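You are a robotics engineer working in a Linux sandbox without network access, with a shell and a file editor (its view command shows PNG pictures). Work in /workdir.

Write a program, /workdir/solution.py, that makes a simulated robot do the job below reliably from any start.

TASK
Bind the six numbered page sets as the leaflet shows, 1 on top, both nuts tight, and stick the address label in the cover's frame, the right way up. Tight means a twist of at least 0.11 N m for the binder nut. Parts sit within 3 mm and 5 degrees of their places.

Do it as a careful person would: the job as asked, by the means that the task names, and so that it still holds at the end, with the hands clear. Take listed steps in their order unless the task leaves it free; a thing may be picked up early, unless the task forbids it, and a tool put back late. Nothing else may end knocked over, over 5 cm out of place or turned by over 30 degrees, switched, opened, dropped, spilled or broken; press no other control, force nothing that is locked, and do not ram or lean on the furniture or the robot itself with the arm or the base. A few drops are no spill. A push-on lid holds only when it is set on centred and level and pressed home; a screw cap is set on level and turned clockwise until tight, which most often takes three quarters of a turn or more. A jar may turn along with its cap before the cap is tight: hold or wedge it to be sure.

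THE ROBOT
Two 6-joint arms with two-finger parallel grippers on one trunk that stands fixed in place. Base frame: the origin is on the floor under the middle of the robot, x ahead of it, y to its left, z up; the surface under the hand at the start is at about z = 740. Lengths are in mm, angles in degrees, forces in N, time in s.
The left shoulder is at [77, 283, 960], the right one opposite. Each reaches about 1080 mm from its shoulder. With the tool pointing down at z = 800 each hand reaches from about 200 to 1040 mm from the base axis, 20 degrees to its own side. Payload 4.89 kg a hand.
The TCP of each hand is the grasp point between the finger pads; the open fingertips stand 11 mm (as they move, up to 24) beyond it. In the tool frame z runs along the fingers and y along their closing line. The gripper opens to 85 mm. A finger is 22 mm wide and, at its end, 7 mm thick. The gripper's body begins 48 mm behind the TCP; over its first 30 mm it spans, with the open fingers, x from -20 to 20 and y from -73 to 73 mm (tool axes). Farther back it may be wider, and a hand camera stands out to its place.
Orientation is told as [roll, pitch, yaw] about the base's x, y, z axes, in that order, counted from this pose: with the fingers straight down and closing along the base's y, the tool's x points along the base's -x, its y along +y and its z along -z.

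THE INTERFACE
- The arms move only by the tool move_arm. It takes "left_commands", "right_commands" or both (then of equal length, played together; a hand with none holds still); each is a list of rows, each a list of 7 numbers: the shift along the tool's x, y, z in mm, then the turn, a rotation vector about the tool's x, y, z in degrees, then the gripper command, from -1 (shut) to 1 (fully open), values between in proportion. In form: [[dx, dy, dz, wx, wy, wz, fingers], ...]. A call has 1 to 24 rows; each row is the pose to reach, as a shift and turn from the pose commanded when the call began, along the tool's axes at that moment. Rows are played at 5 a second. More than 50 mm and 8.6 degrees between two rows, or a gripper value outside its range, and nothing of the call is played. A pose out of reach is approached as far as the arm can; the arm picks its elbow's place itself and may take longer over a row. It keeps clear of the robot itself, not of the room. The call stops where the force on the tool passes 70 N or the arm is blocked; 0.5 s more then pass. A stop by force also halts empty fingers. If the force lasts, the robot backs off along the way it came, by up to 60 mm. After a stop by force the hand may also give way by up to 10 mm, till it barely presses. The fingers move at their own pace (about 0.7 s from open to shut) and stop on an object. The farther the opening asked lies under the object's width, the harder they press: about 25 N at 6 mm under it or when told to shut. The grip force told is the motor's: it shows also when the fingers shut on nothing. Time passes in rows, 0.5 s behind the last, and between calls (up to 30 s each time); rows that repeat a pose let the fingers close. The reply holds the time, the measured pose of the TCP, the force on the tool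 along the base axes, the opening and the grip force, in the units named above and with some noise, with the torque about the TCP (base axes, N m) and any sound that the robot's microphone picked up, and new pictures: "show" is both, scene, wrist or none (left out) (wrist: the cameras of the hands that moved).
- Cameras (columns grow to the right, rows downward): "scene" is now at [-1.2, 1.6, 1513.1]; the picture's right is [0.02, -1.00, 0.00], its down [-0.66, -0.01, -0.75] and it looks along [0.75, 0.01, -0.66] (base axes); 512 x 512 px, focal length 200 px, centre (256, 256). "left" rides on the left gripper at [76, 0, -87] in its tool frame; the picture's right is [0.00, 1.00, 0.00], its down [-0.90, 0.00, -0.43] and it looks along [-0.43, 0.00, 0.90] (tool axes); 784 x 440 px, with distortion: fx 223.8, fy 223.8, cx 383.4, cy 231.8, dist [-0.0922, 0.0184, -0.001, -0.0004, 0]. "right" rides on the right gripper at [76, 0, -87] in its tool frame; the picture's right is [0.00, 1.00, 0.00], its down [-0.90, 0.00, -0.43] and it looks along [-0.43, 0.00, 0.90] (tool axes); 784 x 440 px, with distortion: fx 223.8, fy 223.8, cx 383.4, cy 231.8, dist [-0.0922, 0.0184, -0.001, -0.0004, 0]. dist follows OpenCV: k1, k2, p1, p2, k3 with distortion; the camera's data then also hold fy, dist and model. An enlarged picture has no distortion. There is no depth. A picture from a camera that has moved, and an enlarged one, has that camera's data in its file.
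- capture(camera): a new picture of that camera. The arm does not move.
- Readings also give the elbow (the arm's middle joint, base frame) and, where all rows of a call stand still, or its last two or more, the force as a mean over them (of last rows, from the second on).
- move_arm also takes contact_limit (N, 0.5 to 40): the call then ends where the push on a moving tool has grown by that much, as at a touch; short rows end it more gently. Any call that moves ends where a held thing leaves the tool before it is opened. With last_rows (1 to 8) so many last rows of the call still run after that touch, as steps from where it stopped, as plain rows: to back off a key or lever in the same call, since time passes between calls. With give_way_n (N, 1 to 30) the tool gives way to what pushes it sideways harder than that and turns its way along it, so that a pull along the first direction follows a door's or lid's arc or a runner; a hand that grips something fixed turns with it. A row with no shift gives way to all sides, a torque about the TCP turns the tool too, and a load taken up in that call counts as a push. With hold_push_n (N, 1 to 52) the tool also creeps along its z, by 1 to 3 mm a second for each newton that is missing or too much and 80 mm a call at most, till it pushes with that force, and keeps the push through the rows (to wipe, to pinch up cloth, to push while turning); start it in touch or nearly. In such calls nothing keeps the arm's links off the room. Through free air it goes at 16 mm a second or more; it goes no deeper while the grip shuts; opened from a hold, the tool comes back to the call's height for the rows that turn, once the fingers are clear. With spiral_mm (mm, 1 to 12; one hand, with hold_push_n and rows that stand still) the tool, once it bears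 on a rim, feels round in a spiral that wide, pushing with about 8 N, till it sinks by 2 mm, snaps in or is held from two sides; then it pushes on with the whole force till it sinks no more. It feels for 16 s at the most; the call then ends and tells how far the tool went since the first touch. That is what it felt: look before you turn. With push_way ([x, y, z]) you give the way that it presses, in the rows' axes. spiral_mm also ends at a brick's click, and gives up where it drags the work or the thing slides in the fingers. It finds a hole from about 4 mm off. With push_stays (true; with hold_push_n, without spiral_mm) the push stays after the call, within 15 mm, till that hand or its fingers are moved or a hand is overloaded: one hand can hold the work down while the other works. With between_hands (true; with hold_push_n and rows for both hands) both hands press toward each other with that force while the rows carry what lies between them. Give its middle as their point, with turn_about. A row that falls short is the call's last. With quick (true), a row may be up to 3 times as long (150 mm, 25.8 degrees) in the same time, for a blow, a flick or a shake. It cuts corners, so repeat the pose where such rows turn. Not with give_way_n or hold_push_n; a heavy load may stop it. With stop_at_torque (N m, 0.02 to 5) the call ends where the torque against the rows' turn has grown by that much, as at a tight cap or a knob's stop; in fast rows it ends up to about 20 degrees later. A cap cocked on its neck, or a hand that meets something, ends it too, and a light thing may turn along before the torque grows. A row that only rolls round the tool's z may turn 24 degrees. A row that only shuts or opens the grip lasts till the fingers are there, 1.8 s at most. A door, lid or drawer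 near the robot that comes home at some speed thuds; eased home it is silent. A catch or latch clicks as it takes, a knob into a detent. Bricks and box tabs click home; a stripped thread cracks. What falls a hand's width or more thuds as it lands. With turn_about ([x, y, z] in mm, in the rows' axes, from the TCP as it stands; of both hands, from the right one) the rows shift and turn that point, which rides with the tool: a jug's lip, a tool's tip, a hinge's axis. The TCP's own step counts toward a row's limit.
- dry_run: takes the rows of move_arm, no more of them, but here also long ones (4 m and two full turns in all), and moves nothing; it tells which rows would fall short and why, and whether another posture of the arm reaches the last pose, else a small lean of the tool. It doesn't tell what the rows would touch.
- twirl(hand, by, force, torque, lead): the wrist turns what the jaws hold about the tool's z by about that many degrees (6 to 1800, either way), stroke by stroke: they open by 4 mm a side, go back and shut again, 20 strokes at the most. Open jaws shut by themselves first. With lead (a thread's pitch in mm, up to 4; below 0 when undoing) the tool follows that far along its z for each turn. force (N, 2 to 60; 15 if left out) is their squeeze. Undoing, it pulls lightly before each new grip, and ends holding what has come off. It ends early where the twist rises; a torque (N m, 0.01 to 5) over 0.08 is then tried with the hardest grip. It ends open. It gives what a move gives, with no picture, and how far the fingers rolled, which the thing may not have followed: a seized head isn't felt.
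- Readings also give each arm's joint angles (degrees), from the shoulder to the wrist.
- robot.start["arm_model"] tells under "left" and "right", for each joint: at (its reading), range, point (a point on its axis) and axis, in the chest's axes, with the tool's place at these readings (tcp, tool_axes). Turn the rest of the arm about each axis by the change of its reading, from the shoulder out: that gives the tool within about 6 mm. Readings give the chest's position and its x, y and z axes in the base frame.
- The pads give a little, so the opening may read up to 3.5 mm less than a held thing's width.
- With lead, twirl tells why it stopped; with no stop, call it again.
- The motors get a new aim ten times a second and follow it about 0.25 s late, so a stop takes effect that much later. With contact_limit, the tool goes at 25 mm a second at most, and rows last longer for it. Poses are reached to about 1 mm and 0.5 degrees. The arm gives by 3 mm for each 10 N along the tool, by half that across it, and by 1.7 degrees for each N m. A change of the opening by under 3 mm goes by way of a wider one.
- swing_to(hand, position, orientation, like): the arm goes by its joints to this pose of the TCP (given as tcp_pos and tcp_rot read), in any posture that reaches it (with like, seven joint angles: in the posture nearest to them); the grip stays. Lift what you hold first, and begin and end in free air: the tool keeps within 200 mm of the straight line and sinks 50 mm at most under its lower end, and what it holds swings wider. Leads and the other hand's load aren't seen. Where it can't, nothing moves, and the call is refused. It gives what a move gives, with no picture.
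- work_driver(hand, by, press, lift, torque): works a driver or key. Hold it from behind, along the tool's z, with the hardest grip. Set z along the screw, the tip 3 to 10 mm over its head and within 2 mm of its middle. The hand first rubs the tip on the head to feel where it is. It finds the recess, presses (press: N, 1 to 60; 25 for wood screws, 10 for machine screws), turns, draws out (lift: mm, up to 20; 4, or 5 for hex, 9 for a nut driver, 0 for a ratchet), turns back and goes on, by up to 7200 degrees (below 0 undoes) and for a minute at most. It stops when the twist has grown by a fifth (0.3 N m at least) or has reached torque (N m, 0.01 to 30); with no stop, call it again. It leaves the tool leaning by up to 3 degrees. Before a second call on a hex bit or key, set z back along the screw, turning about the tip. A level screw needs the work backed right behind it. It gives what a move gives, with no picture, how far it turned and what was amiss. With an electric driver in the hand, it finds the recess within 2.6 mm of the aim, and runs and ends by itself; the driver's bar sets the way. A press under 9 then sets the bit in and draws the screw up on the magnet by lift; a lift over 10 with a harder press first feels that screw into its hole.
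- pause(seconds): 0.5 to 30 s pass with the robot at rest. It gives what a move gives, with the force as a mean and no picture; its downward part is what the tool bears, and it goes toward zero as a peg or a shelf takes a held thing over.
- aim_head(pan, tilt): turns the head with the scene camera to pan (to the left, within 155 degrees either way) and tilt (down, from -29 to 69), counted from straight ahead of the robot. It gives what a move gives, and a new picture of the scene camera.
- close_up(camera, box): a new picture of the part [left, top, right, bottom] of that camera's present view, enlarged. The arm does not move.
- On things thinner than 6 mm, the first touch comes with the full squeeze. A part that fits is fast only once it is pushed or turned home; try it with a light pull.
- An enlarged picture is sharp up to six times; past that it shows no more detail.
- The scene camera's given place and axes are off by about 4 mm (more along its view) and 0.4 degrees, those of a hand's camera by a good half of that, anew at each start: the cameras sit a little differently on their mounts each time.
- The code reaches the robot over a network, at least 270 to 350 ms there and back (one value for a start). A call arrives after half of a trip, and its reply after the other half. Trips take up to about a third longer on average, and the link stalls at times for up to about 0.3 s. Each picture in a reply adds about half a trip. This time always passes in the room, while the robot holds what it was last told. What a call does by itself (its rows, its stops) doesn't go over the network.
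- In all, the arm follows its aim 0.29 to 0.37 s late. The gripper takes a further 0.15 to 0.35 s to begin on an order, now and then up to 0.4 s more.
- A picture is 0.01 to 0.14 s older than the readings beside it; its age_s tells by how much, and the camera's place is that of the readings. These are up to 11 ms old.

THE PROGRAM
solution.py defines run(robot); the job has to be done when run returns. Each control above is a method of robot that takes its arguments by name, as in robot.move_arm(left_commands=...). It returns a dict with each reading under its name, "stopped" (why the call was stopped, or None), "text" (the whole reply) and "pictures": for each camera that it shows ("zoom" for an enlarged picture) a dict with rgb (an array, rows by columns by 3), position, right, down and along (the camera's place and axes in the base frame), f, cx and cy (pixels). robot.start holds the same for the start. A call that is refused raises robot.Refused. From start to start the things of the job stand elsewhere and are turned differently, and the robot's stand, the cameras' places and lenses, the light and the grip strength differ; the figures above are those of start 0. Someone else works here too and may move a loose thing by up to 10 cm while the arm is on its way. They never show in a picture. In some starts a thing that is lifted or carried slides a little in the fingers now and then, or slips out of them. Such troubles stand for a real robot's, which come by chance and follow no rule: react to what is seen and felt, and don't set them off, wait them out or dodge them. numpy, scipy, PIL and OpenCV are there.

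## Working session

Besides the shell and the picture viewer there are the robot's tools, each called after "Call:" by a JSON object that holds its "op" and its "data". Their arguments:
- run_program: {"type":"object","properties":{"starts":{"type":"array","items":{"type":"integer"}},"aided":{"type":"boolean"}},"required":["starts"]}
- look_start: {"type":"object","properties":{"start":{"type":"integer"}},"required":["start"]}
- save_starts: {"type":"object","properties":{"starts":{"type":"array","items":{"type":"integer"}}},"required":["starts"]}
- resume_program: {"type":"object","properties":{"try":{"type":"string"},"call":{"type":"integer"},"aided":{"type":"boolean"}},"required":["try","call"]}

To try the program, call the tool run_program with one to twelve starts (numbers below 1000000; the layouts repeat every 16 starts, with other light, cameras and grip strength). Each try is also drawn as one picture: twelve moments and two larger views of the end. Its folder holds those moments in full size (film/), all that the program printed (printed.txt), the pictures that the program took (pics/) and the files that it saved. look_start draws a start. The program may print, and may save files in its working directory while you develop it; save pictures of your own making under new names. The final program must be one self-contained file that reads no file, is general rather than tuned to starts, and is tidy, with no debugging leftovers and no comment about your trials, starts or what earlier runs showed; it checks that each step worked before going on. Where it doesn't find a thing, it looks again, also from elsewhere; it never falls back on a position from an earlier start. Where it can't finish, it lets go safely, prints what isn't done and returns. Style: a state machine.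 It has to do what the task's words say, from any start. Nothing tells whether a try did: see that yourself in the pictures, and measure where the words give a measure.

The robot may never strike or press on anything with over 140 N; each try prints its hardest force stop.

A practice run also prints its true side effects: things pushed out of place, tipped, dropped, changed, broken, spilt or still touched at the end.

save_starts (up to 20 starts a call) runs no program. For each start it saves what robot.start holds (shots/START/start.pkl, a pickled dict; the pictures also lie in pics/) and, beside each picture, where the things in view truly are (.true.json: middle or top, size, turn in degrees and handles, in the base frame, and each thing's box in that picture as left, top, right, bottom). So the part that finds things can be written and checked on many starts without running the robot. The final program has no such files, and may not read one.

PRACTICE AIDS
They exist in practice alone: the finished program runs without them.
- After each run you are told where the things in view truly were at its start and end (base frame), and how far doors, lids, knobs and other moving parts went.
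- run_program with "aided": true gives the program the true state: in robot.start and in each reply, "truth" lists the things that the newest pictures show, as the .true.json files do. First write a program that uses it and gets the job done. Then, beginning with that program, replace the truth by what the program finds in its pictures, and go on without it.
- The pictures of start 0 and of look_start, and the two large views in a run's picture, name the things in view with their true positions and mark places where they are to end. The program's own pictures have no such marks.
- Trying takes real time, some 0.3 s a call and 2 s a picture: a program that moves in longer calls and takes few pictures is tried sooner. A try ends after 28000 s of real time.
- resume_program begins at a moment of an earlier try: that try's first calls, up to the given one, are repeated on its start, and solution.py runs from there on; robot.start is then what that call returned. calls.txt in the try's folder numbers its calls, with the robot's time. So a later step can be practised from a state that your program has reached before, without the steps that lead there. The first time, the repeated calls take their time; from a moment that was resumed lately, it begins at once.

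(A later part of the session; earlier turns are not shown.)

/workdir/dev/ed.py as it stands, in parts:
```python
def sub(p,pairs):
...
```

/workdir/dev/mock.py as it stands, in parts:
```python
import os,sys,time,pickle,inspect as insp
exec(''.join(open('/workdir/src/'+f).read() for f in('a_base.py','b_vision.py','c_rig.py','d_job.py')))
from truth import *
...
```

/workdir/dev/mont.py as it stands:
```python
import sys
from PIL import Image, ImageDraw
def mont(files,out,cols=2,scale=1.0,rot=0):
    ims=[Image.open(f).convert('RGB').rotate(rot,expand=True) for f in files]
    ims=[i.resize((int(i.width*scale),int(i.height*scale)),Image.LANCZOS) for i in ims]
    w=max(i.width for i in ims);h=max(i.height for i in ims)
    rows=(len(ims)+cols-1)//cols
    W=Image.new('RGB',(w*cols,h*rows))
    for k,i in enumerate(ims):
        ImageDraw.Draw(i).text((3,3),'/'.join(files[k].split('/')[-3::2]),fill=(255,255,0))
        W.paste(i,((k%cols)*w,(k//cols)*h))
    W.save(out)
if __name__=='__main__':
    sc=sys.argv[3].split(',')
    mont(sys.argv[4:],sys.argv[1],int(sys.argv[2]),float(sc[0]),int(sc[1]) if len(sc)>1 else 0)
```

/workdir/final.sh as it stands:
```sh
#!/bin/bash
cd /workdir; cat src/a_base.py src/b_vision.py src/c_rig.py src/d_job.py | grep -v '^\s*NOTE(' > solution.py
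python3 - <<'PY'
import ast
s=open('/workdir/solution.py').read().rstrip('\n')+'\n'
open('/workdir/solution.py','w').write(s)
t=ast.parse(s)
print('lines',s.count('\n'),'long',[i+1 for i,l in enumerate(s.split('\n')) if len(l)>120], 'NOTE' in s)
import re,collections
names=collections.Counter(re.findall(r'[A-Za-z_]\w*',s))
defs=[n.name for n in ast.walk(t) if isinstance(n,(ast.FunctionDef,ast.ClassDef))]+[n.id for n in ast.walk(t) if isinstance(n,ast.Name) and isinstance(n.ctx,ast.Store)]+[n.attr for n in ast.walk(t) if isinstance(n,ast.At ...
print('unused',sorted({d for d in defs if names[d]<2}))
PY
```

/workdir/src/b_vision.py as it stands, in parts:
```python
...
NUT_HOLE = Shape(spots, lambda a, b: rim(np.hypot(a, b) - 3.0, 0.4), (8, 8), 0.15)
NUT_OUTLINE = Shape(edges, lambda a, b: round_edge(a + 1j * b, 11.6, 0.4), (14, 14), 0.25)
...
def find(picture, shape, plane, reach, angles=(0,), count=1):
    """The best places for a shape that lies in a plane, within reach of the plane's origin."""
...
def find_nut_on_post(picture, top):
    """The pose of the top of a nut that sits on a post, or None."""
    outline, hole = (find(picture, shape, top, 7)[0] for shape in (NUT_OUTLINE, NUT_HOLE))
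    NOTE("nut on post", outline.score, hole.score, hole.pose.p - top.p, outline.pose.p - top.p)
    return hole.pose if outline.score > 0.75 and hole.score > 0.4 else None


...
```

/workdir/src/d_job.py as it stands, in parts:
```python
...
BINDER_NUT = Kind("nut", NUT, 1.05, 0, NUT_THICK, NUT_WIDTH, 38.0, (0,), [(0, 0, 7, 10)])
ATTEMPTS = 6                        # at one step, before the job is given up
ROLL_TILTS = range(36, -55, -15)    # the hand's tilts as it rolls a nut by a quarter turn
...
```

```bash
cd /workdir; for s in 250 251; do awk '/DROPPED/{d=1} d&&/# drag/{n++} n==1' runs/058_start$s/log.txt | grep -v "T [a-z]* page\|T front\|T address\|T leaf\|T label\|T clamp\|pause\|close_up" | cut -c1-170 | head -20; echo; done; for s in 250 251 255 257; do grep "T binder nut" runs/058_start$s/log.txt | tail -2;  grep "# on cover" runs/058_start$s/log.txt | tail -1; done
```

```text
   # drag right [ 843.94 -193.46  856.85] [[-45.  -0.  -0.]]
316 599.9 r 24 [793.3, -193.7, 979.6] [-33.6, -16.9, 63.8] F [-0.2, -0.1, -0.3] T [0.02, -0.03, -0.03] w 0.0 23.0 
317 603.7 r 14 [790.5, -185.4, 1006.3] [-0.2, 44.0, 170.9] F [-0.8, 0.2, -0.2] T [-0.02, -0.02, -0.05] w 0.0 22.6 
318 605.9 r 6 [844.0, -193.8, 864.9] [-0.2, 43.9, 170.8] F [0.3, -0.4, 0.0] T [0.01, 0.01, 0.04] w 0.0 22.8 
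319 607.7 r 5 [843.5, -193.8, 858.5] [-0.3, 44.0, 170.8] F [0.4, 0.1, 1.7] T [0.01, -0.01, -0.01] w 0.0 23.5 stopped in row 5 (right hand): the force on the tool changed 
      T binder nut (854.0, -195.0, 827.0) 85.0 19 [817.0, 837.0]
320 610.9 r 11 [799.1, -193.0, 844.1] [-0.3, 44.2, 170.8] F [1.3, -0.4, 2.8] T [-0.03, -0.01, -0.03] w 0.0 21.3 
      T binder nut (854.0, -194.0, 828.0) 87.0 22 [816.0, 840.0]
321 612.1 r 1 [799.6, -193.8, 883.5] [-0.2, 44.0, 170.8] F [0.7, -0.6, 0.6] T [0.03, 0.02, 0.04] w 0.0 22.8 
322 617.9 r 24 [754.0, -205.9, 925.7] [16.7, -30.4, -25.9] F [0.3, 0.2, 0.5] T [0.02, 0.02, -0.03] w 84.9 0.0 
323 621.7 r 14 [728.4, -212.8, 950.8] [16.0, 25.6, -129.7] F [0.5, 0.1, -0.1] T [0.01, -0.01, -0.01] w 84.9 0.0 
   # on cover 1.132 [ 851.29 -193.42  828.4 ]
326 624.9 r 2 [798.6, -205.1, 935.0] [14.3, 22.9, -131.1] F [0.3, 0.2, -0.3] T [-0.02, 0.0, 0.0] w 84.9 0.0 
   # nut 1.116 [ 851.94 -192.55  830.3 ]
   # nut scores 0.495 0.844 1.163
   # found 0 [ 851.97 -192.8   832.3 ] -0.534

   # drag right [877.9  -53.23 850.11] [[-45.  -0.  -0.]]
278 516.4 r 24 [789.5, -53.2, 992.6] [-53.2, -21.0, 75.3] F [-0.5, 0.4, 0.3] T [-0.02, 0.02, -0.01] w 0.2 25.9 
279 518.0 r 3 [782.4, -50.8, 999.9] [-60.2, 0.0, 88.9] F [-1.3, -0.4, -0.2] T [-0.01, -0.01, -0.03] w 0.2 26.1 
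280 520.1 r 6 [877.8, -53.9, 856.4] [-60.0, 0.1, 88.6] F [-0.2, 1.0, 0.0] T [0.04, 0.02, 0.01] w 0.2 25.7 
281 522.1 r 5 [877.8, -53.1, 848.5] [-60.1, 0.0, 88.7] F [-0.3, 0.1, 0.9] T [0.05, 0.02, -0.01] w 0.2 25.8 stopped in row 5 (right hand): the force on the tool changed by
      T binder nut (901.0, -53.0, 827.0) 117.0 21 [815.0, 840.0]
282 525.3 r 11 [833.1, -52.9, 837.4] [-60.3, 0.0, 88.6] F [3.0, -0.4, 4.4] T [0.02, -0.2, 0.01] w 0.2 25.9 
      T binder nut (901.0, -54.0, 828.0) 114.0 22 [816.0, 840.0]
283 526.4 r 1 [833.1, -53.1, 875.0] [-60.0, 0.0, 88.7] F [0.4, 0.6, 0.6] T [-0.01, 0.01, -0.02] w 0.2 25.5 
284 532.2 r 24 [785.5, -70.7, 941.9] [28.6, 16.5, -96.6] F [0.2, -0.2, 0.1] T [0.02, 0.01, 0.0] w 85.3 0.0 
285 533.8 r 3 [778.9, -73.3, 950.4] [16.0, 25.5, -120.8] F [-0.1, 0.1, 0.4] T [-0.01, -0.02, 0.02] w 85.3 0.0 
   # on cover 1.243 [838.52 -54.31 828.4 ]
288 536.8 r 1 [787.6, -75.8, 934.2] [14.2, 23.3, -121.9] F [-1.3, 0.0, 0.1] T [-0.02, 0.01, -0.04] w 85.3 0.0 
   # nut 0.0 [828.39 -64.19 830.3 ]
291 543.4 r 19 [817.1, -65.0, 944.0] [0.0, -8.8, 25.1] F [-0.2, -0.5, -0.5] T [-0.03, 0.03, 0.01] w 85.3 0.1 
   # nut 0.056 [835.39 -64.28 830.3 ]
294 548.9 r 13 [560.5, -419.7, 1220.3] [-0.1, 0.0, 0.0] F [0.6, -0.3, 0.1] T [-0.01, -0.06, -0.02] w 85.3 0.1 
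   # candidate 1.979 [ 727.77 -149.84  749.1 ] 0.0
299 555.0 r 16 [676.1, -168.2, 854.8] [14.1, 23.1, -125.3] F [0.6, 0.6, -0.8] T [0.0, -0.01, 0.0] w 85.3 0.1 
   # nut 1.977 [ 722.45 -148.75  751.  ]

      T binder nut (852.0, -222.0, 826.0) -80.0 0 [819.0, 832.0]
      T binder nut (851.0, -223.0, 826.0) -74.0 0 [819.0, 832.0]
   # on cover 0.897 [ 850.97 -191.23  828.4 ]
      T binder nut (900.0, -52.0, 827.0) 106.0 22 [816.0, 839.0]
      T binder nut (899.0, -51.0, 827.0) 106.0 23 [815.0, 840.0]
   # on cover 1.118 [895.06 -50.59 828.4 ]
      T binder nut (872.0, -142.0, 836.0) -9.0 1 [829.0, 842.0]
      T binder nut (872.0, -142.0, 835.0) -9.0 0 [828.0, 841.0]
   # on cover 0.715 [793.55 -98.01 828.4 ]
      T binder nut (904.0, 75.0, 828.0) -110.0 23 [816.0, 840.0]
      T binder nut (920.0, 61.0, 839.0) -80.0 0 [833.0, 846.0]
   # on cover 1.013 [898.94  75.7  828.4 ]
```

```bash
cd /workdir; cat dev/sunk.py; for r in 048 051 057 058; do echo $r; for d in runs/${r}_*; do awk '/== set_nut/{f=1;p=0} /^== /&&!/set_nut/{f=0} f&&/# sunk/&&!p{printf "%s ",$3;p=1}' $d/log.txt; echo -n "| "; done; echo; done; grep -B12 -m1 "SETBACK pick_sheet" runs/058_start259/log.txt | cut -c1-200
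```

```text
import sys,re,glob
rows=[]
for run in sorted(sum([glob.glob('/workdir/runs/'+a) for a in sys.argv[1:]],[])):
    try: L=open(run+'/log.txt').read().split('\n')
    except: continue
    st=None; last=None; seen=0
    for l in L:
        if l.startswith('=='): st=l.split()[1]; seen=0
        if re.match(r'\d+ \S+ [lr] ',l): last=l
        if st=='set_nut' and '# sunk' in l:
            seen+=1
            if seen==1: rows.append([run[-12:],float(l.split()[2]),'stopped' in last])
            else: rows[-1].append(float(l.split()[2]))
        if st=='set_nut' and '# nut on post' in l: rows[-1].append(l.split('post')[1])
print(len(rows))
for r in sorted(rows,key=lambda r:r[1])[:12]+sorted(rows,key=lambda r:r[1])[-12:]: print(r)
print('no stop',sum(not r[2] for r in rows))
048
0.498 -0.389 | 0.1 -0.401 | -0.1 0.199 | 3.098 -0.401 | 3.005 0.1 | 3.701 2.798 | 0.0 0.0 | 3.0 3.002 | 4.702 2.797 | -0.599 -0.197 | 0.198 -0.203 | 0.6 2.901 | 
051
3.202 -0.1 | -0.409 2.896 | 2.995 3.394 | -0.399 3.299 | 3.099 3.2 | 3.298 -0.1 | 3.302 3.399 | 3.192 0.001 | -0.415 0.4 | 3.301 -0.198 | 0.001 0.604 | 3.098 0.202 | 
057
| | 3.298 0.3 2.7 3.598 3.203 3.293 1.01 | 0.1 | 0.164 0.132 -0.0 -0.3 -0.3 1.199 | 2.206 3.297 0.195 -0.107 0.099 3.299 2.008 4.901 | 
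058
| -0.102 | -0.5 -0.597 | 3.102 3.202 | 0.699 | 1.7 1.798 | 0.599 | 2.801 -0.1 | 2.8 3.197 | 3.3 3.176 | 
118 219.3 close_up right [818.0, -24.0, 957.0] [15.8, 25.7, -118.9]
   # sheet page set 2 0.567 [-0.19 -0.09  0.  ] 0.0
   # tip 2.204 [0.03 0.5  0.  ]
   # tip 2.089 [-0.12 -0.32  0.  ]
   # posts [-0.23  0.1   0.  ] 79.181
== pick_sheet after call 118
119 223.0 l 11 [722.1, 287.2, 1002.8] [-17.5, 0.1, 90.1] F [-0.9, -0.2, 0.1] T [-0.02, 0.03, 0.01] w 22.0 0.0 
120 224.4 l 2 [756.8, 291.2, 950.8] [-6.4, 0.1, 90.0] F [1.1, -0.6, -0.4] T [0.02, -0.02, 0.02] w 22.0 0.1 
121 227.0 l 3 [757.6, 291.1, 910.3] [-0.4, 0.1, 89.7] F [-0.3, -0.2, 0.4] T [0.02, 0.02, 0.0] w 22.0 0.0 
122 229.0 l 2 [756.5, 291.3, 909.8] [0.1, 0.1, 89.8] F [-2.1, 0.4, 0.0] T [-0.04, 0.23, 0.05] w 2.5 21.7 
123 231.3 l 21 [687.4, 292.1, 1022.9] [-29.1, 0.1, 89.9] F [2.6, 0.7, -3.1] T [-0.05, 0.08, 0.0] w 0.0 22.2 stopped in row 8 (left hand): the held thing left the tool; the commanded pose is now the me
      T red page set (755.0, 291.0, 839.0) -90.0 92 [756.0, 922.0]
!! SETBACK pick_sheet stopped in row 8 (left hand): the held thing left the tool; the commanded pose is now the measured one
```

```bash
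cd /workdir; grep -E "^==|# tip|# posts|# nut on post|# settled|# sunk|T post" runs/058_start252/log.txt | awk '/== set_bar/{f=1} f' | uniq | cut -c1-110 | grep -v "== recover\|== pick" | head -70
```

```text
== set_bar after call 212
   # settled [ 0.28 -0.02 -0.61]
   # sunk 16.969 [ 0.07  0.61 -0.27]
   # tip 2.899 [-0.02  0.12  0.  ]
   # tip 2.649 [ 0.27 -0.36  0.  ]
   # posts [-0.64 -0.38  0.  ] 79.525
== check_post after call 224
   # nut on post 0.384 0.335 [-5.74  4.56  0.  ] [-4.06 -4.47  0.  ]
   # tip 1.75 [0.39 0.15 0.  ]
== check_post after call 257
   # nut on post 0.404 0.328 [-6.2   4.13  0.  ] [-4.5  -4.88  0.  ]
   # tip 1.963 [-0.13 -0.21  0.  ]
== check_post after call 285
   # nut on post 0.385 0.32 [-5.92  4.6   0.  ] [-4.32 -4.6   0.  ]
   # tip 2.057 [-0.05  0.18  0.  ]
== set_nut after call 321
== check_post after call 331
   # nut on post 0.398 0.332 [-6.35  4.12  0.  ] [-4.58 -4.5   0.  ]
   # tip 2.167 [0.09 0.26 0.  ]
== set_nut after call 353
   # settled [-0.3  -0.25 -0.6 ]
   # sunk -0.5 [-0.04  0.33  3.5 ]
      T post binder (809.0, 48.0, 818.0) -90.0 0 [800.0, 836.0]
   # sunk 2.901 [-0.72 -2.31  0.1 ]
      T post binder (810.0, 48.0, 818.0) -90.0 0 [800.0, 836.0]
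== check_post after call 368
   # nut on post 1.527 0.943 [ 0.39 -1.5   0.  ] [ 0.4  -1.24  0.  ]
== turn_nut after call 371
      T post binder (810.0, 49.0, 818.0) -90.0 0 [800.0, 836.0]
      T post binder (809.0, 49.0, 818.0) -90.0 0 [800.0, 836.0]
      T post binder (809.0, 49.0, 818.0) -91.0 0 [800.0, 836.0]
      T post binder (810.0, 50.0, 818.0) -91.0 0 [800.0, 837.0]
      T post binder (810.0, 49.0, 818.0) -91.0 0 [800.0, 837.0]
== check_post after call 519
   # nut on post 0.363 0.434 [-3.79 -2.76  0.  ] [-6.02  5.3   0.  ]
   # tip 1.893 [ 2.07 -0.25  0.  ]
== set_nut after call 546
   # settled [-0.4  0.  -0.5]
   # sunk -0.597 [ 0.   -0.45  3.6 ]
      T post binder (811.0, 48.0, 818.0) -90.0 0 [800.0, 836.0]
   # sunk 3.004 [-0.64 -0.22 -0.  ]
== check_post after call 562
   # nut on post 1.463 0.944 [ 0.46 -0.07  0.  ] [ 0.5  -0.07  0.  ]
== turn_nut after call 565
      T post binder (811.0, 48.0, 818.0) -90.0 1 [800.0, 837.0]
      T post binder (811.0, 49.0, 818.0) -90.0 0 [800.0, 836.0]
== check_post after call 689
   # nut on post 1.531 0.936 [-1.12  0.68  0.  ] [-1.13  0.96  0.  ]
== turn_nut after call 693
== check_post after call 708
   # nut on post 1.468 0.95 [ 1.19 -0.42  0.  ] [ 1.21 -0.4   0.  ]
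== turn_nut after call 712
      T post binder (812.0, 48.0, 818.0) -90.0 0 [800.0, 836.0]
      T post binder (809.0, 50.0, 819.0) -91.0 0 [800.0, 837.0]
      T post binder (810.0, 49.0, 819.0) -91.0 0 [800.0, 837.0]
      T post binder (811.0, 49.0, 819.0) -90.0 0 [800.0, 837.0]
== peel_label after call 747
== lay_label after call 765
== press_label after call 778
== inspect after call 795
== finish after call 798
```

```bash
cd /workdir/dev; python3 - <<'E'
from ed import sub
sub('d_job.py',[('ATTEMPTS = 6                        #','ATTEMPTS = 10                       #')])
sub('b_vision.py',[('outline, hole = (find(picture, shape, top, 7)[0] for shape in (NUT_OUTLINE, NUT_HOLE))','outline = find(picture, NUT_OUTLINE, top, 10)[0]\n    hole = find(picture, NUT_HOLE, outline.pose, 3)[0]')])
E
timeout 550 python3 mock.py 2>&1 | grep -c "bound and"; cd ..; ./final.sh; cp solution.py dev/final_059.py; rm -rf dev/src_059; cp -r src dev/src_059
```

```text
16
lines 1682 long [] False
unused ['__matmul__']
```

Call:
{"op": "run_program", "data": {"starts": [262,263,264,265,266,267,268,269,270,271,272,273]}}

```text
start 262: the program ran to its end; ended at 1393 s after 709 calls; force stops 0; side effects: none; picture: runs/059_start262/film.png
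truly, at the start (base frame, mm): red page set middle [755.0, 340.0, 839.0], turned -90.0 degrees; orange page set middle [857.0, 340.0, 851.0], turned -90.0 degrees; yellow page set middle [687.0, 340.0, 831.0], turned -90.0 degrees; green page set middle [823.0, 340.0, 847.0], turned -90.0 degrees; blue page set middle [721.0, 340.0, 835.0], turned -90.0 degrees; purple page set middle [789.0, 340.0, 843.0], turned -90.0 degrees; front cover middle [891.0, 340.0, 846.0], turned -90.0 degrees; address label middle [810.0, -345.0, 815.0], turned -94.0 degrees; clamp bar middle [864.0, -174.0, 744.0], turned 7.0 degrees; binder nut middle [826.0, -108.0, 746.0], turned -107.0 degrees; binder nut middle [849.0, -242.0, 746.0], turned -44.0 degrees; post binder middle [810.0, 50.0, 818.0], turned -90.0 degrees
truly, at the end (base frame, mm): red page set middle [801.0, 49.0, 816.0], turned -91.0 degrees; orange page set middle [801.0, 51.0, 814.0], turned -91.0 degrees; yellow page set middle [801.0, 50.0, 811.0], turned -91.0 degrees; green page set middle [801.0, 50.0, 809.0], turned -91.0 degrees; blue page set middle [801.0, 49.0, 807.0], turned -91.0 degrees; purple page set middle [801.0, 49.0, 804.0], turned -91.0 degrees; front cover middle [809.0, 50.0, 818.0], turned -91.0 degrees; address label middle [794.0, 49.0, 819.0], turned -91.0 degrees; clamp bar middle [871.0, 48.0, 824.0], turned -91.0 degrees; binder nut middle [872.0, 89.0, 834.0], turned -129.0 degrees; binder nut middle [871.0, 9.0, 834.0], turned -32.0 degrees
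pick_sheet: stopped in row 9 (left hand): the held thing left the tool; the commanded pose is now the measured one
The part has slipped out of the fingers.
pick_nut: the nut is not between the fingers
The binder is bound and labelled.

start 263: the program ran to its end; ended at 205 s after 132 calls; force stops 0; side effects: none; picture: runs/059_start263/film.png
truly, at the start (base frame, mm): red page set middle [755.0, 340.0, 839.0], turned -90.0 degrees; orange page set middle [857.0, 340.0, 851.0], turned -90.0 degrees; yellow page set middle [687.0, 340.0, 831.0], turned -90.0 degrees; green page set middle [823.0, 340.0, 847.0], turned -90.0 degrees; blue page set middle [721.0, 340.0, 835.0], turned -90.0 degrees; purple page set middle [789.0, 340.0, 843.0], turned -90.0 degrees; front cover middle [891.0, 340.0, 846.0], turned -90.0 degrees; address label middle [771.0, -290.0, 815.0], turned -98.0 degrees; clamp bar middle [705.0, 33.0, 744.0], turned 58.0 degrees; binder nut middle [778.0, -123.0, 746.0], turned 94.0 degrees; binder nut middle [726.0, -78.0, 746.0], turned -35.0 degrees; post binder middle [810.0, 50.0, 818.0], turned -90.0 degrees
truly, at the end (base frame, mm): red page set middle [755.0, 340.0, 839.0], turned -90.0 degrees; orange page set middle [857.0, 340.0, 851.0], turned -90.0 degrees; yellow page set middle [687.0, 340.0, 831.0], turned -90.0 degrees; green page set middle [823.0, 340.0, 847.0], turned -90.0 degrees; blue page set middle [721.0, 340.0, 835.0], turned -90.0 degrees; purple page set middle [801.0, 50.0, 804.0], turned -90.0 degrees; front cover middle [891.0, 340.0, 846.0], turned -90.0 degrees; address label middle [771.0, -290.0, 815.0], turned -98.0 degrees; clamp bar middle [705.0, 33.0, 744.0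], turned 58.0 degrees; binder nut middle [778.0, -123.0, 746.0], turned 94.0 degrees; binder nut middle [726.0, -78.0, 746.0], turned -35.0 degrees
check_sheet: page set 6 does not lie in its place
check_sheet: page set 6 does not lie in its place
check_sheet: page set 6 does not lie in its place
check_sheet: page set 6 does not lie in its place
check_sheet: page set 6 does not lie in its place
check_sheet: page set 6 does not lie in its place
check_sheet: page set 6 does not lie in its place
check_sheet: page set 6 does not lie in its place
check_sheet: page set 6 does not lie in its place
check_sheet: page set 6 does not lie in its place
Not done: page set 6, page set 5, page set 4, page set 3, page set 2, page set 1, front cover, clamp bar, nut, nut, label

start 264: the program ran to its end; ended at 1428 s after 699 calls; force stops 0; side effects: none; picture: runs/059_start264/film.png
truly, at the start (base frame, mm): red page set middle [755.0, 340.0, 839.0], turned -90.0 degrees; orange page set middle [857.0, 340.0, 851.0], turned -90.0 degrees; yellow page set middle [687.0, 340.0, 831.0], turned -90.0 degrees; green page set middle [823.0, 340.0, 847.0], turned -90.0 degrees; blue page set middle [721.0, 340.0, 835.0], turned -90.0 degrees; purple page set middle [789.0, 340.0, 843.0], turned -90.0 degrees; front cover middle [891.0, 340.0, 846.0], turned -90.0 degrees; address label middle [851.0, -256.0, 815.0], turned -104.0 degrees; clamp bar middle [682.0, -250.0, 744.0], turned -51.0 degrees; binder nut middle [889.0, -137.0, 746.0], turned -102.0 degrees; binder nut middle [722.0, -109.0, 746.0], turned 57.0 degrees; post binder middle [810.0, 50.0, 818.0], turned -90.0 degrees
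truly, at the end (base frame, mm): red page set middle [801.0, 50.0, 816.0], turned -91.0 degrees; orange page set middle [801.0, 50.0, 814.0], turned -91.0 degrees; yellow page set middle [801.0, 50.0, 811.0], turned -91.0 degrees; green page set middle [801.0, 50.0, 809.0], turned -91.0 degrees; blue page set middle [801.0, 51.0, 807.0], turned -91.0 degrees; purple page set middle [801.0, 51.0, 804.0], turned -91.0 degrees; front cover middle [810.0, 50.0, 818.0], turned -91.0 degrees; address label middle [795.0, 50.0, 819.0], turned -90.0 degrees; clamp bar middle [872.0, 50.0, 824.0], turned 89.0 degrees; binder nut middle [873.0, 89.0, 834.0], turned 125.0 degrees; binder nut middle [871.0, 9.0, 834.0], turned -43.0 degrees
set_nut: the nut sits badly in the fingers
The binder is bound and labelled.

start 265: the program ran to its end; ended at 1285 s after 678 calls; force stops 0; side effects: none; picture: runs/059_start265/film.png
truly, at the start (base frame, mm): red page set middle [755.0, 290.0, 839.0], turned -90.0 degrees; orange page set middle [857.0, 290.0, 851.0], turned -90.0 degrees; yellow page set middle [687.0, 290.0, 831.0], turned -90.0 degrees; green page set middle [823.0, 290.0, 847.0], turned -90.0 degrees; blue page set middle [721.0, 290.0, 835.0], turned -90.0 degrees; purple page set middle [789.0, 290.0, 843.0], turned -90.0 degrees; front cover middle [891.0, 290.0, 846.0], turned -90.0 degrees; address label middle [874.0, -375.0, 815.0], turned -105.0 degrees; clamp bar middle [712.0, -232.0, 744.0], turned 72.0 degrees; binder nut middle [816.0, -231.0, 746.0], turned -80.0 degrees; binder nut middle [752.0, -391.0, 746.0], turned -8.0 degrees; post binder middle [810.0, 0.0, 818.0], turned -90.0 degrees
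truly, at the end (base frame, mm): red page set middle [803.0, -1.0, 816.0], turned -90.0 degrees; orange page set middle [803.0, 1.0, 814.0], turned -90.0 degrees; yellow page set middle [803.0, 1.0, 811.0], turned -90.0 degrees; green page set middle [803.0, 1.0, 809.0], turned -90.0 degrees; blue page set middle [803.0, 1.0, 807.0], turned -90.0 degrees; purple page set middle [803.0, 1.0, 804.0], turned -90.0 degrees; front cover middle [812.0, 1.0, 818.0], turned -90.0 degrees; address label middle [796.0, 0.0, 819.0], turned -90.0 degrees; clamp bar middle [873.0, 0.0, 824.0], turned -90.0 degrees; binder nut middle [874.0, 40.0, 834.0], turned -143.0 degrees; binder nut middle [873.0, -40.0, 834.0], turned -68.0 degrees
pick_bar: the fingers came down on something
The binder is bound and labelled.

start 266: the program ran to its end; ended at 1373 s after 687 calls; force stops 0; side effects: none; picture: runs/059_start266/film.png
truly, at the start (base frame, mm): red page set middle [755.0, 90.0, 839.0], turned -90.0 degrees; orange page set middle [857.0, 90.0, 851.0], turned -90.0 degrees; yellow page set middle [687.0, 90.0, 831.0], turned -90.0 degrees; green page set middle [823.0, 90.0, 847.0], turned -90.0 degrees; blue page set middle [721.0, 90.0, 835.0], turned -90.0 degrees; purple page set middle [789.0, 90.0, 843.0], turned -90.0 degrees; front cover middle [891.0, 90.0, 846.0], turned -90.0 degrees; address label middle [743.0, -595.0, 815.0], turned -75.0 degrees; clamp bar middle [931.0, -78.0, 744.0], turned 104.0 degrees; binder nut middle [843.0, -450.0, 746.0], turned -95.0 degrees; binder nut middle [765.0, -377.0, 746.0], turned 75.0 degrees; post binder middle [810.0, -200.0, 818.0], turned -90.0 degrees; label feeder middle [790.0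, -582.0, 777.0], turned -75.0 degrees
truly, at the end (base frame, mm): red page set middle [802.0, -200.0, 816.0], turned -91.0 degrees; orange page set middle [802.0, -201.0, 814.0], turned -91.0 degrees; yellow page set middle [801.0, -200.0, 811.0], turned -90.0 degrees; green page set middle [802.0, -200.0, 809.0], turned -90.0 degrees; blue page set middle [802.0, -200.0, 807.0], turned -90.0 degrees; purple page set middle [802.0, -200.0, 804.0], turned -90.0 degrees; front cover middle [811.0, -200.0, 818.0], turned -91.0 degrees; address label middle [795.0, -201.0, 819.0], turned -90.0 degrees; clamp bar middle [873.0, -200.0, 824.0], turned -90.0 degrees; binder nut middle [873.0, -161.0, 834.0], turned -173.0 degrees; binder nut middle [872.0, -241.0, 834.0], turned -7.0 degrees
The binder is bound and labelled.

start 267: the program ran to its end; ended at 1334 s after 682 calls; force stops 0; side effects: none; picture: runs/059_start267/film.png
truly, at the start (base frame, mm): red page set middle [805.0, 240.0, 839.0], turned -90.0 degrees; orange page set middle [907.0, 240.0, 851.0], turned -90.0 degrees; yellow page set middle [737.0, 240.0, 831.0], turned -90.0 degrees; green page set middle [873.0, 240.0, 847.0], turned -90.0 degrees; blue page set middle [771.0, 240.0, 835.0], turned -90.0 degrees; purple page set middle [839.0, 240.0, 843.0], turned -90.0 degrees; front cover middle [941.0, 240.0, 846.0], turned -90.0 degrees; address label middle [751.0, -423.0, 815.0], turned -68.0 degrees; clamp bar middle [940.0, -258.0, 744.0], turned -20.0 degrees; binder nut middle [722.0, -149.0, 746.0], turned -34.0 degrees; binder nut middle [788.0, -271.0, 746.0], turned 89.0 degrees; post binder middle [860.0, -50.0, 818.0], turned -90.0 degrees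; label feeder middle [797.0, -404.0, 777.0], turned -68.0 degrees
truly, at the end (base frame, mm): red page set middle [852.0, -49.0, 816.0], turned -90.0 degrees; orange page set middle [853.0, -49.0, 814.0], turned -90.0 degrees; yellow page set middle [852.0, -49.0, 811.0], turned -90.0 degrees; green page set middle [852.0, -49.0, 809.0], turned -90.0 degrees; blue page set middle [853.0, -49.0, 807.0], turned -90.0 degrees; purple page set middle [853.0, -49.0, 804.0], turned -90.0 degrees; front cover middle [861.0, -49.0, 818.0], turned -90.0 degrees; address label middle [845.0, -50.0, 819.0], turned -90.0 degrees; clamp bar middle [923.0, -49.0, 824.0], turned 90.0 degrees; binder nut middle [923.0, -89.0, 834.0], turned -119.0 degrees; binder nut middle [923.0, -9.0, 834.0], turned 47.0 degrees
set_bar: the bar's holes are not in sight
The binder is bound and labelled.

start 268: the program ran to its end; ended at 1464 s after 768 calls; force stops 0; side effects: none; picture: runs/059_start268/film.png
truly, at the start (base frame, mm): red page set middle [755.0, 340.0, 839.0], turned -90.0 degrees; orange page set middle [857.0, 340.0, 851.0], turned -90.0 degrees; yellow page set middle [687.0, 340.0, 831.0], turned -90.0 degrees; green page set middle [823.0, 340.0, 847.0], turned -90.0 degrees; blue page set middle [721.0, 340.0, 835.0], turned -90.0 degrees; purple page set middle [789.0, 340.0, 843.0], turned -90.0 degrees; front cover middle [891.0, 340.0, 846.0], turned -90.0 degrees; address label middle [876.0, -253.0, 815.0], turned -89.0 degrees; clamp bar middle [752.0, -115.0, 744.0], turned 1.0 degrees; binder nut middle [832.0, -223.0, 746.0], turned 29.0 degrees; binder nut middle [715.0, -287.0, 746.0], turned 124.0 degrees
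truly, at the end (base frame, mm): red page set middle [801.0, 50.0, 816.0], turned -91.0 degrees; orange page set middle [801.0, 50.0, 814.0], turned -91.0 degrees; yellow page set middle [801.0, 50.0, 811.0], turned -91.0 degrees; green page set middle [801.0, 50.0, 809.0], turned -91.0 degrees; blue page set middle [802.0, 51.0, 807.0], turned -91.0 degrees; purple page set middle [802.0, 51.0, 804.0], turned -91.0 degrees; front cover middle [810.0, 49.0, 818.0], turned -91.0 degrees; address label middle [795.0, 49.0, 819.0], turned -91.0 degrees; clamp bar middle [872.0, 48.0, 824.0], turned 89.0 degrees; binder nut middle [871.0, 9.0, 834.0], turned -30.0 degrees; binder nut middle [873.0, 89.0, 834.0], turned 50.0 degrees
pick_nut: the nut is not between the fingers
The binder is bound and labelled.

start 269: the program ran to its end; ended at 1247 s after 636 calls; force stops 0; side effects: none; picture: runs/059_start269/film.png
truly, at the start (base frame, mm): red page set middle [755.0, 290.0, 839.0], turned -90.0 degrees; orange page set middle [857.0, 290.0, 851.0], turned -90.0 degrees; yellow page set middle [687.0, 290.0, 831.0], turned -90.0 degrees; green page set middle [823.0, 290.0, 847.0], turned -90.0 degrees; blue page set middle [721.0, 290.0, 835.0], turned -90.0 degrees; purple page set middle [789.0, 290.0, 843.0], turned -90.0 degrees; front cover middle [891.0, 290.0, 846.0], turned -90.0 degrees; address label middle [786.0, -387.0, 815.0], turned -98.0 degrees; clamp bar middle [656.0, -106.0, 744.0], turned -123.0 degrees; binder nut middle [846.0, -174.0, 746.0], turned -74.0 degrees; binder nut middle [850.0, -261.0, 746.0], turned -40.0 degrees; post binder middle [810.0, 0.0, 818.0], turned -90.0 degrees; label feeder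 middle [834.0, -394.0, 777.0], turned -98.0 degrees
truly, at the end (base frame, mm): red page set middle [802.0, 1.0, 816.0], turned -90.0 degrees; orange page set middle [802.0, 0.0, 814.0], turned -90.0 degrees; yellow page set middle [803.0, 0.0, 811.0], turned -90.0 degrees; green page set middle [803.0, 0.0, 809.0], turned -90.0 degrees; blue page set middle [803.0, 0.0, 807.0], turned -90.0 degrees; purple page set middle [803.0, 1.0, 804.0], turned -90.0 degrees; front cover middle [812.0, 1.0, 818.0], turned -90.0 degrees; address label middle [795.0, 0.0, 819.0], turned -89.0 degrees; clamp bar middle [873.0, 1.0, 824.0], turned -90.0 degrees; binder nut middle [873.0, -40.0, 834.0], turned 113.0 degrees; binder nut middle [874.0, 40.0, 834.0], turned -98.0 degrees
The binder is bound and labelled.

start 270: the program ran to its end; ended at 319 s after 161 calls; force stops 0; side effects: none; picture: runs/059_start270/film.png
truly, at the start (base frame, mm): red page set middle [805.0, 190.0, 839.0], turned -90.0 degrees; orange page set middle [907.0, 190.0, 851.0], turned -90.0 degrees; yellow page set middle [737.0, 190.0, 831.0], turned -90.0 degrees; green page set middle [873.0, 190.0, 847.0], turned -90.0 degrees; blue page set middle [771.0, 190.0, 835.0], turned -90.0 degrees; purple page set middle [839.0, 190.0, 843.0], turned -90.0 degrees; front cover middle [941.0, 190.0, 846.0], turned -90.0 degrees; address label middle [724.0, -498.0, 815.0], turned -78.0 degrees; clamp bar middle [945.0, -340.0, 744.0], turned 67.0 degrees; binder nut middle [702.0, -345.0, 746.0], turned 89.0 degrees; binder nut middle [806.0, -264.0, 746.0], turned -93.0 degrees
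truly, at the end (base frame, mm): red page set middle [805.0, 190.0, 839.0], turned -90.0 degrees; orange page set middle [907.0, 190.0, 851.0], turned -90.0 degrees; yellow page set middle [733.0, 190.0, 831.0], turned -90.0 degrees; green page set middle [873.0, 190.0, 847.0], turned -90.0 degrees; blue page set middle [746.0, 189.0, 871.0], turned -90.0 degrees; purple page set middle [851.0, -99.0, 804.0], turned -90.0 degrees; front cover middle [941.0, 190.0, 846.0], turned -90.0 degrees; address label middle [724.0, -498.0, 815.0], turned -78.0 degrees; clamp bar middle [945.0, -340.0, 744.0], turned 67.0 degrees; binder nut middle [702.0, -345.0, 746.0], turned 89.0 degrees; binder nut middle [806.0, -264.0, 746.0], turned -93.0 degrees
pick_sheet: stopped in row 9 (left hand): the held thing left the tool; the commanded pose is now the measured one
The part has slipped out of the fingers.
pick_sheet: no sheet is between the fingers
pick_sheet: no sheet is between the fingers
pick_sheet: no sheet is between the fingers
pick_sheet: no sheet is between the fingers
pick_sheet: no sheet is between the fingers
check_sheet: page set 5 does not lie in its place
pick_sheet: no sheet is between the fingers
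pick_sheet: no sheet is between the fingers
pick_sheet: no sheet is between the fingers
Not done: page set 5, page set 4, page set 3, page set 2, page set 1, front cover, clamp bar, nut, nut, label

start 271: the program ran to its end; ended at 1386 s after 671 calls; force stops 0; side effects: none; picture: runs/059_start271/film.png
truly, at the start (base frame, mm): red page set middle [755.0, 190.0, 839.0], turned -90.0 degrees; orange page set middle [857.0, 190.0, 851.0], turned -90.0 degrees; yellow page set middle [687.0, 190.0, 831.0], turned -90.0 degrees; green page set middle [823.0, 190.0, 847.0], turned -90.0 degrees; blue page set middle [721.0, 190.0, 835.0], turned -90.0 degrees; purple page set middle [789.0, 190.0, 843.0], turned -90.0 degrees; front cover middle [891.0, 190.0, 846.0], turned -90.0 degrees; address label middle [846.0, -418.0, 815.0], turned -75.0 degrees; clamp bar middle [707.0, -574.0, 744.0], turned -107.0 degrees; binder nut middle [771.0, -440.0, 746.0], turned -177.0 degrees; binder nut middle [771.0, -379.0, 746.0], turned 120.0 degrees; post binder middle [810.0, -100.0, 818.0], turned -90.0 degrees
truly, at the end (base frame, mm): red page set middle [800.0, -101.0, 816.0], turned -91.0 degrees; orange page set middle [802.0, -101.0, 814.0], turned -91.0 degrees; yellow page set middle [802.0, -101.0, 811.0], turned -91.0 degrees; green page set middle [801.0, -101.0, 809.0], turned -91.0 degrees; blue page set middle [801.0, -100.0, 807.0], turned -91.0 degrees; purple page set middle [801.0, -100.0, 804.0], turned -91.0 degrees; front cover middle [810.0, -100.0, 818.0], turned -91.0 degrees; address label middle [794.0, -101.0, 819.0], turned -91.0 degrees; clamp bar middle [872.0, -101.0, 824.0], turned -91.0 degrees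; binder nut middle [873.0, -61.0, 834.0], turned 84.0 degrees; binder nut middle [871.0, -141.0, 834.0], turned 47.0 degrees
pick_nut: the nut has been moved
The binder is bound and labelled.

start 272: the program ran to its end; ended at 1213 s after 615 calls; force stops 0; side effects: none; picture: runs/059_start272/film.png
truly, at the start (base frame, mm): red page set middle [755.0, 290.0, 839.0], turned -90.0 degrees; orange page set middle [857.0, 290.0, 851.0], turned -90.0 degrees; yellow page set middle [687.0, 290.0, 831.0], turned -90.0 degrees; green page set middle [823.0, 290.0, 847.0], turned -90.0 degrees; blue page set middle [721.0, 290.0, 835.0], turned -90.0 degrees; purple page set middle [789.0, 290.0, 843.0], turned -90.0 degrees; front cover middle [891.0, 290.0, 846.0], turned -90.0 degrees; address label middle [883.0, -410.0, 815.0], turned -88.0 degrees; clamp bar middle [695.0, -38.0, 744.0], turned -96.0 degrees; binder nut middle [956.0, -253.0, 746.0], turned -116.0 degrees; binder nut middle [714.0, -234.0, 746.0], turned 123.0 degrees
truly, at the end (base frame, mm): red page set middle [800.0, 1.0, 816.0], turned -91.0 degrees; orange page set middle [802.0, 1.0, 814.0], turned -91.0 degrees; yellow page set middle [802.0, 1.0, 811.0], turned -91.0 degrees; green page set middle [801.0, 0.0, 809.0], turned -91.0 degrees; blue page set middle [801.0, 1.0, 807.0], turned -91.0 degrees; purple page set middle [801.0, 1.0, 804.0], turned -91.0 degrees; front cover middle [810.0, 0.0, 818.0], turned -91.0 degrees; address label middle [794.0, 1.0, 819.0], turned -91.0 degrees; clamp bar middle [871.0, 0.0, 824.0], turned -91.0 degrees; binder nut middle [873.0, 39.0, 834.0], turned -176.0 degrees; binder nut middle [871.0, -41.0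, 834.0], turned 62.0 degrees
The binder is bound and labelled.

start 273: the program ran to its end; ended at 1351 s after 663 calls; force stops 0; side effects: none; picture: runs/059_start273/film.png
truly, at the start (base frame, mm): red page set middle [805.0, 390.0, 839.0], turned -90.0 degrees; orange page set middle [907.0, 390.0, 851.0], turned -90.0 degrees; yellow page set middle [737.0, 390.0, 831.0], turned -90.0 degrees; green page set middle [873.0, 390.0, 847.0], turned -90.0 degrees; blue page set middle [771.0, 390.0, 835.0], turned -90.0 degrees; purple page set middle [839.0, 390.0, 843.0], turned -90.0 degrees; front cover middle [941.0, 390.0, 846.0], turned -90.0 degrees; address label middle [835.0, -320.0, 815.0], turned -69.0 degrees; binder nut middle [751.0, -171.0, 746.0], turned -49.0 degrees; binder nut middle [740.0, -16.0, 746.0], turned -126.0 degrees; post binder middle [860.0, 100.0, 818.0], turned -90.0 degrees
truly, at the end (base frame, mm): red page set middle [850.0, 100.0, 816.0], turned -91.0 degrees; orange page set middle [851.0, 100.0, 814.0], turned -91.0 degrees; yellow page set middle [851.0, 100.0, 811.0], turned -91.0 degrees; green page set middle [851.0, 100.0, 809.0], turned -91.0 degrees; blue page set middle [851.0, 100.0, 807.0], turned -91.0 degrees; purple page set middle [851.0, 100.0, 804.0], turned -91.0 degrees; front cover middle [860.0, 100.0, 818.0], turned -91.0 degrees; address label middle [844.0, 100.0, 819.0], turned -90.0 degrees; clamp bar middle [922.0, 100.0, 824.0], turned 89.0 degrees; binder nut middle [923.0, 139.0, 834.0], turned -114.0 degrees; binder nut middle [922.0, 59.0, 834.0], turned 156.0 degrees
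The binder is bound and labelled.
```

```bash
cd /workdir; ls runs/059_start263/pics/*zoom.png | sed -n 10,20p | xargs -n1 basename | xargs; ls runs/059_start270/pics/*zoom.png | xargs -n1 basename | xargs; grep -n close_up runs/059_start263/calls.txt | sed -n 10,18p | cut -c1-100; ls runs/059_start270/film; cd dev; A=($(ls ../runs/059_start263/pics/*zoom.png)); B=($(ls ../runs/059_start270/pics/*zoom.png)); python3 mont.py /tmp/m.png 2 0.8 ${A[14]} ${A[-1]} ${B[15]} ${B[-1]}
```

```text
026_zoom.png 029_zoom.png 033_zoom.png 037_zoom.png 041_zoom.png 050_zoom.png 063_zoom.png 069_zoom.png 072_zoom.png 074_zoom.png 080_zoom.png
005_zoom.png 006_zoom.png 007_zoom.png 008_zoom.png 009_zoom.png 010_zoom.png 014_zoom.png 018_zoom.png 022_zoom.png 027_zoom.png 030_zoom.png 034_zoom.png 038_zoom.png 042_zoom.png 051_zoom.png 063_zoom.png 076_zoom.png 078_zoom.png 091_zoom.png 093_zoom.png 106_zoom.png 108_zoom.png 120_zoom.png 123_zoom.png 134_zoom.png 137_zoom.png 148_zoom.png 151_zoom.png 153_zoom.png 158_zoom.png 161_zoom.png 172_zoom.png 174_zoom.png 186_zoom.png 188_zoom.png
22:22 36.6 s close_up
24:24 39.2 s close_up
27:27 45.6 s close_up
30:30 53.1 s close_up
33:33 57.7 s close_up
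40:40 75.0 s close_up
50:50 92.5 s close_up
55:55 102.4 s close_up
57:57 104.9 s close_up
00_0s.png
01_15s.png
02_40s.png
03_60s.png
04_80s.png
05_105s.png
06_128s.png
07_161s.png
08_190s.png
09_225s.png
10_280s.png
11_319s.png
```

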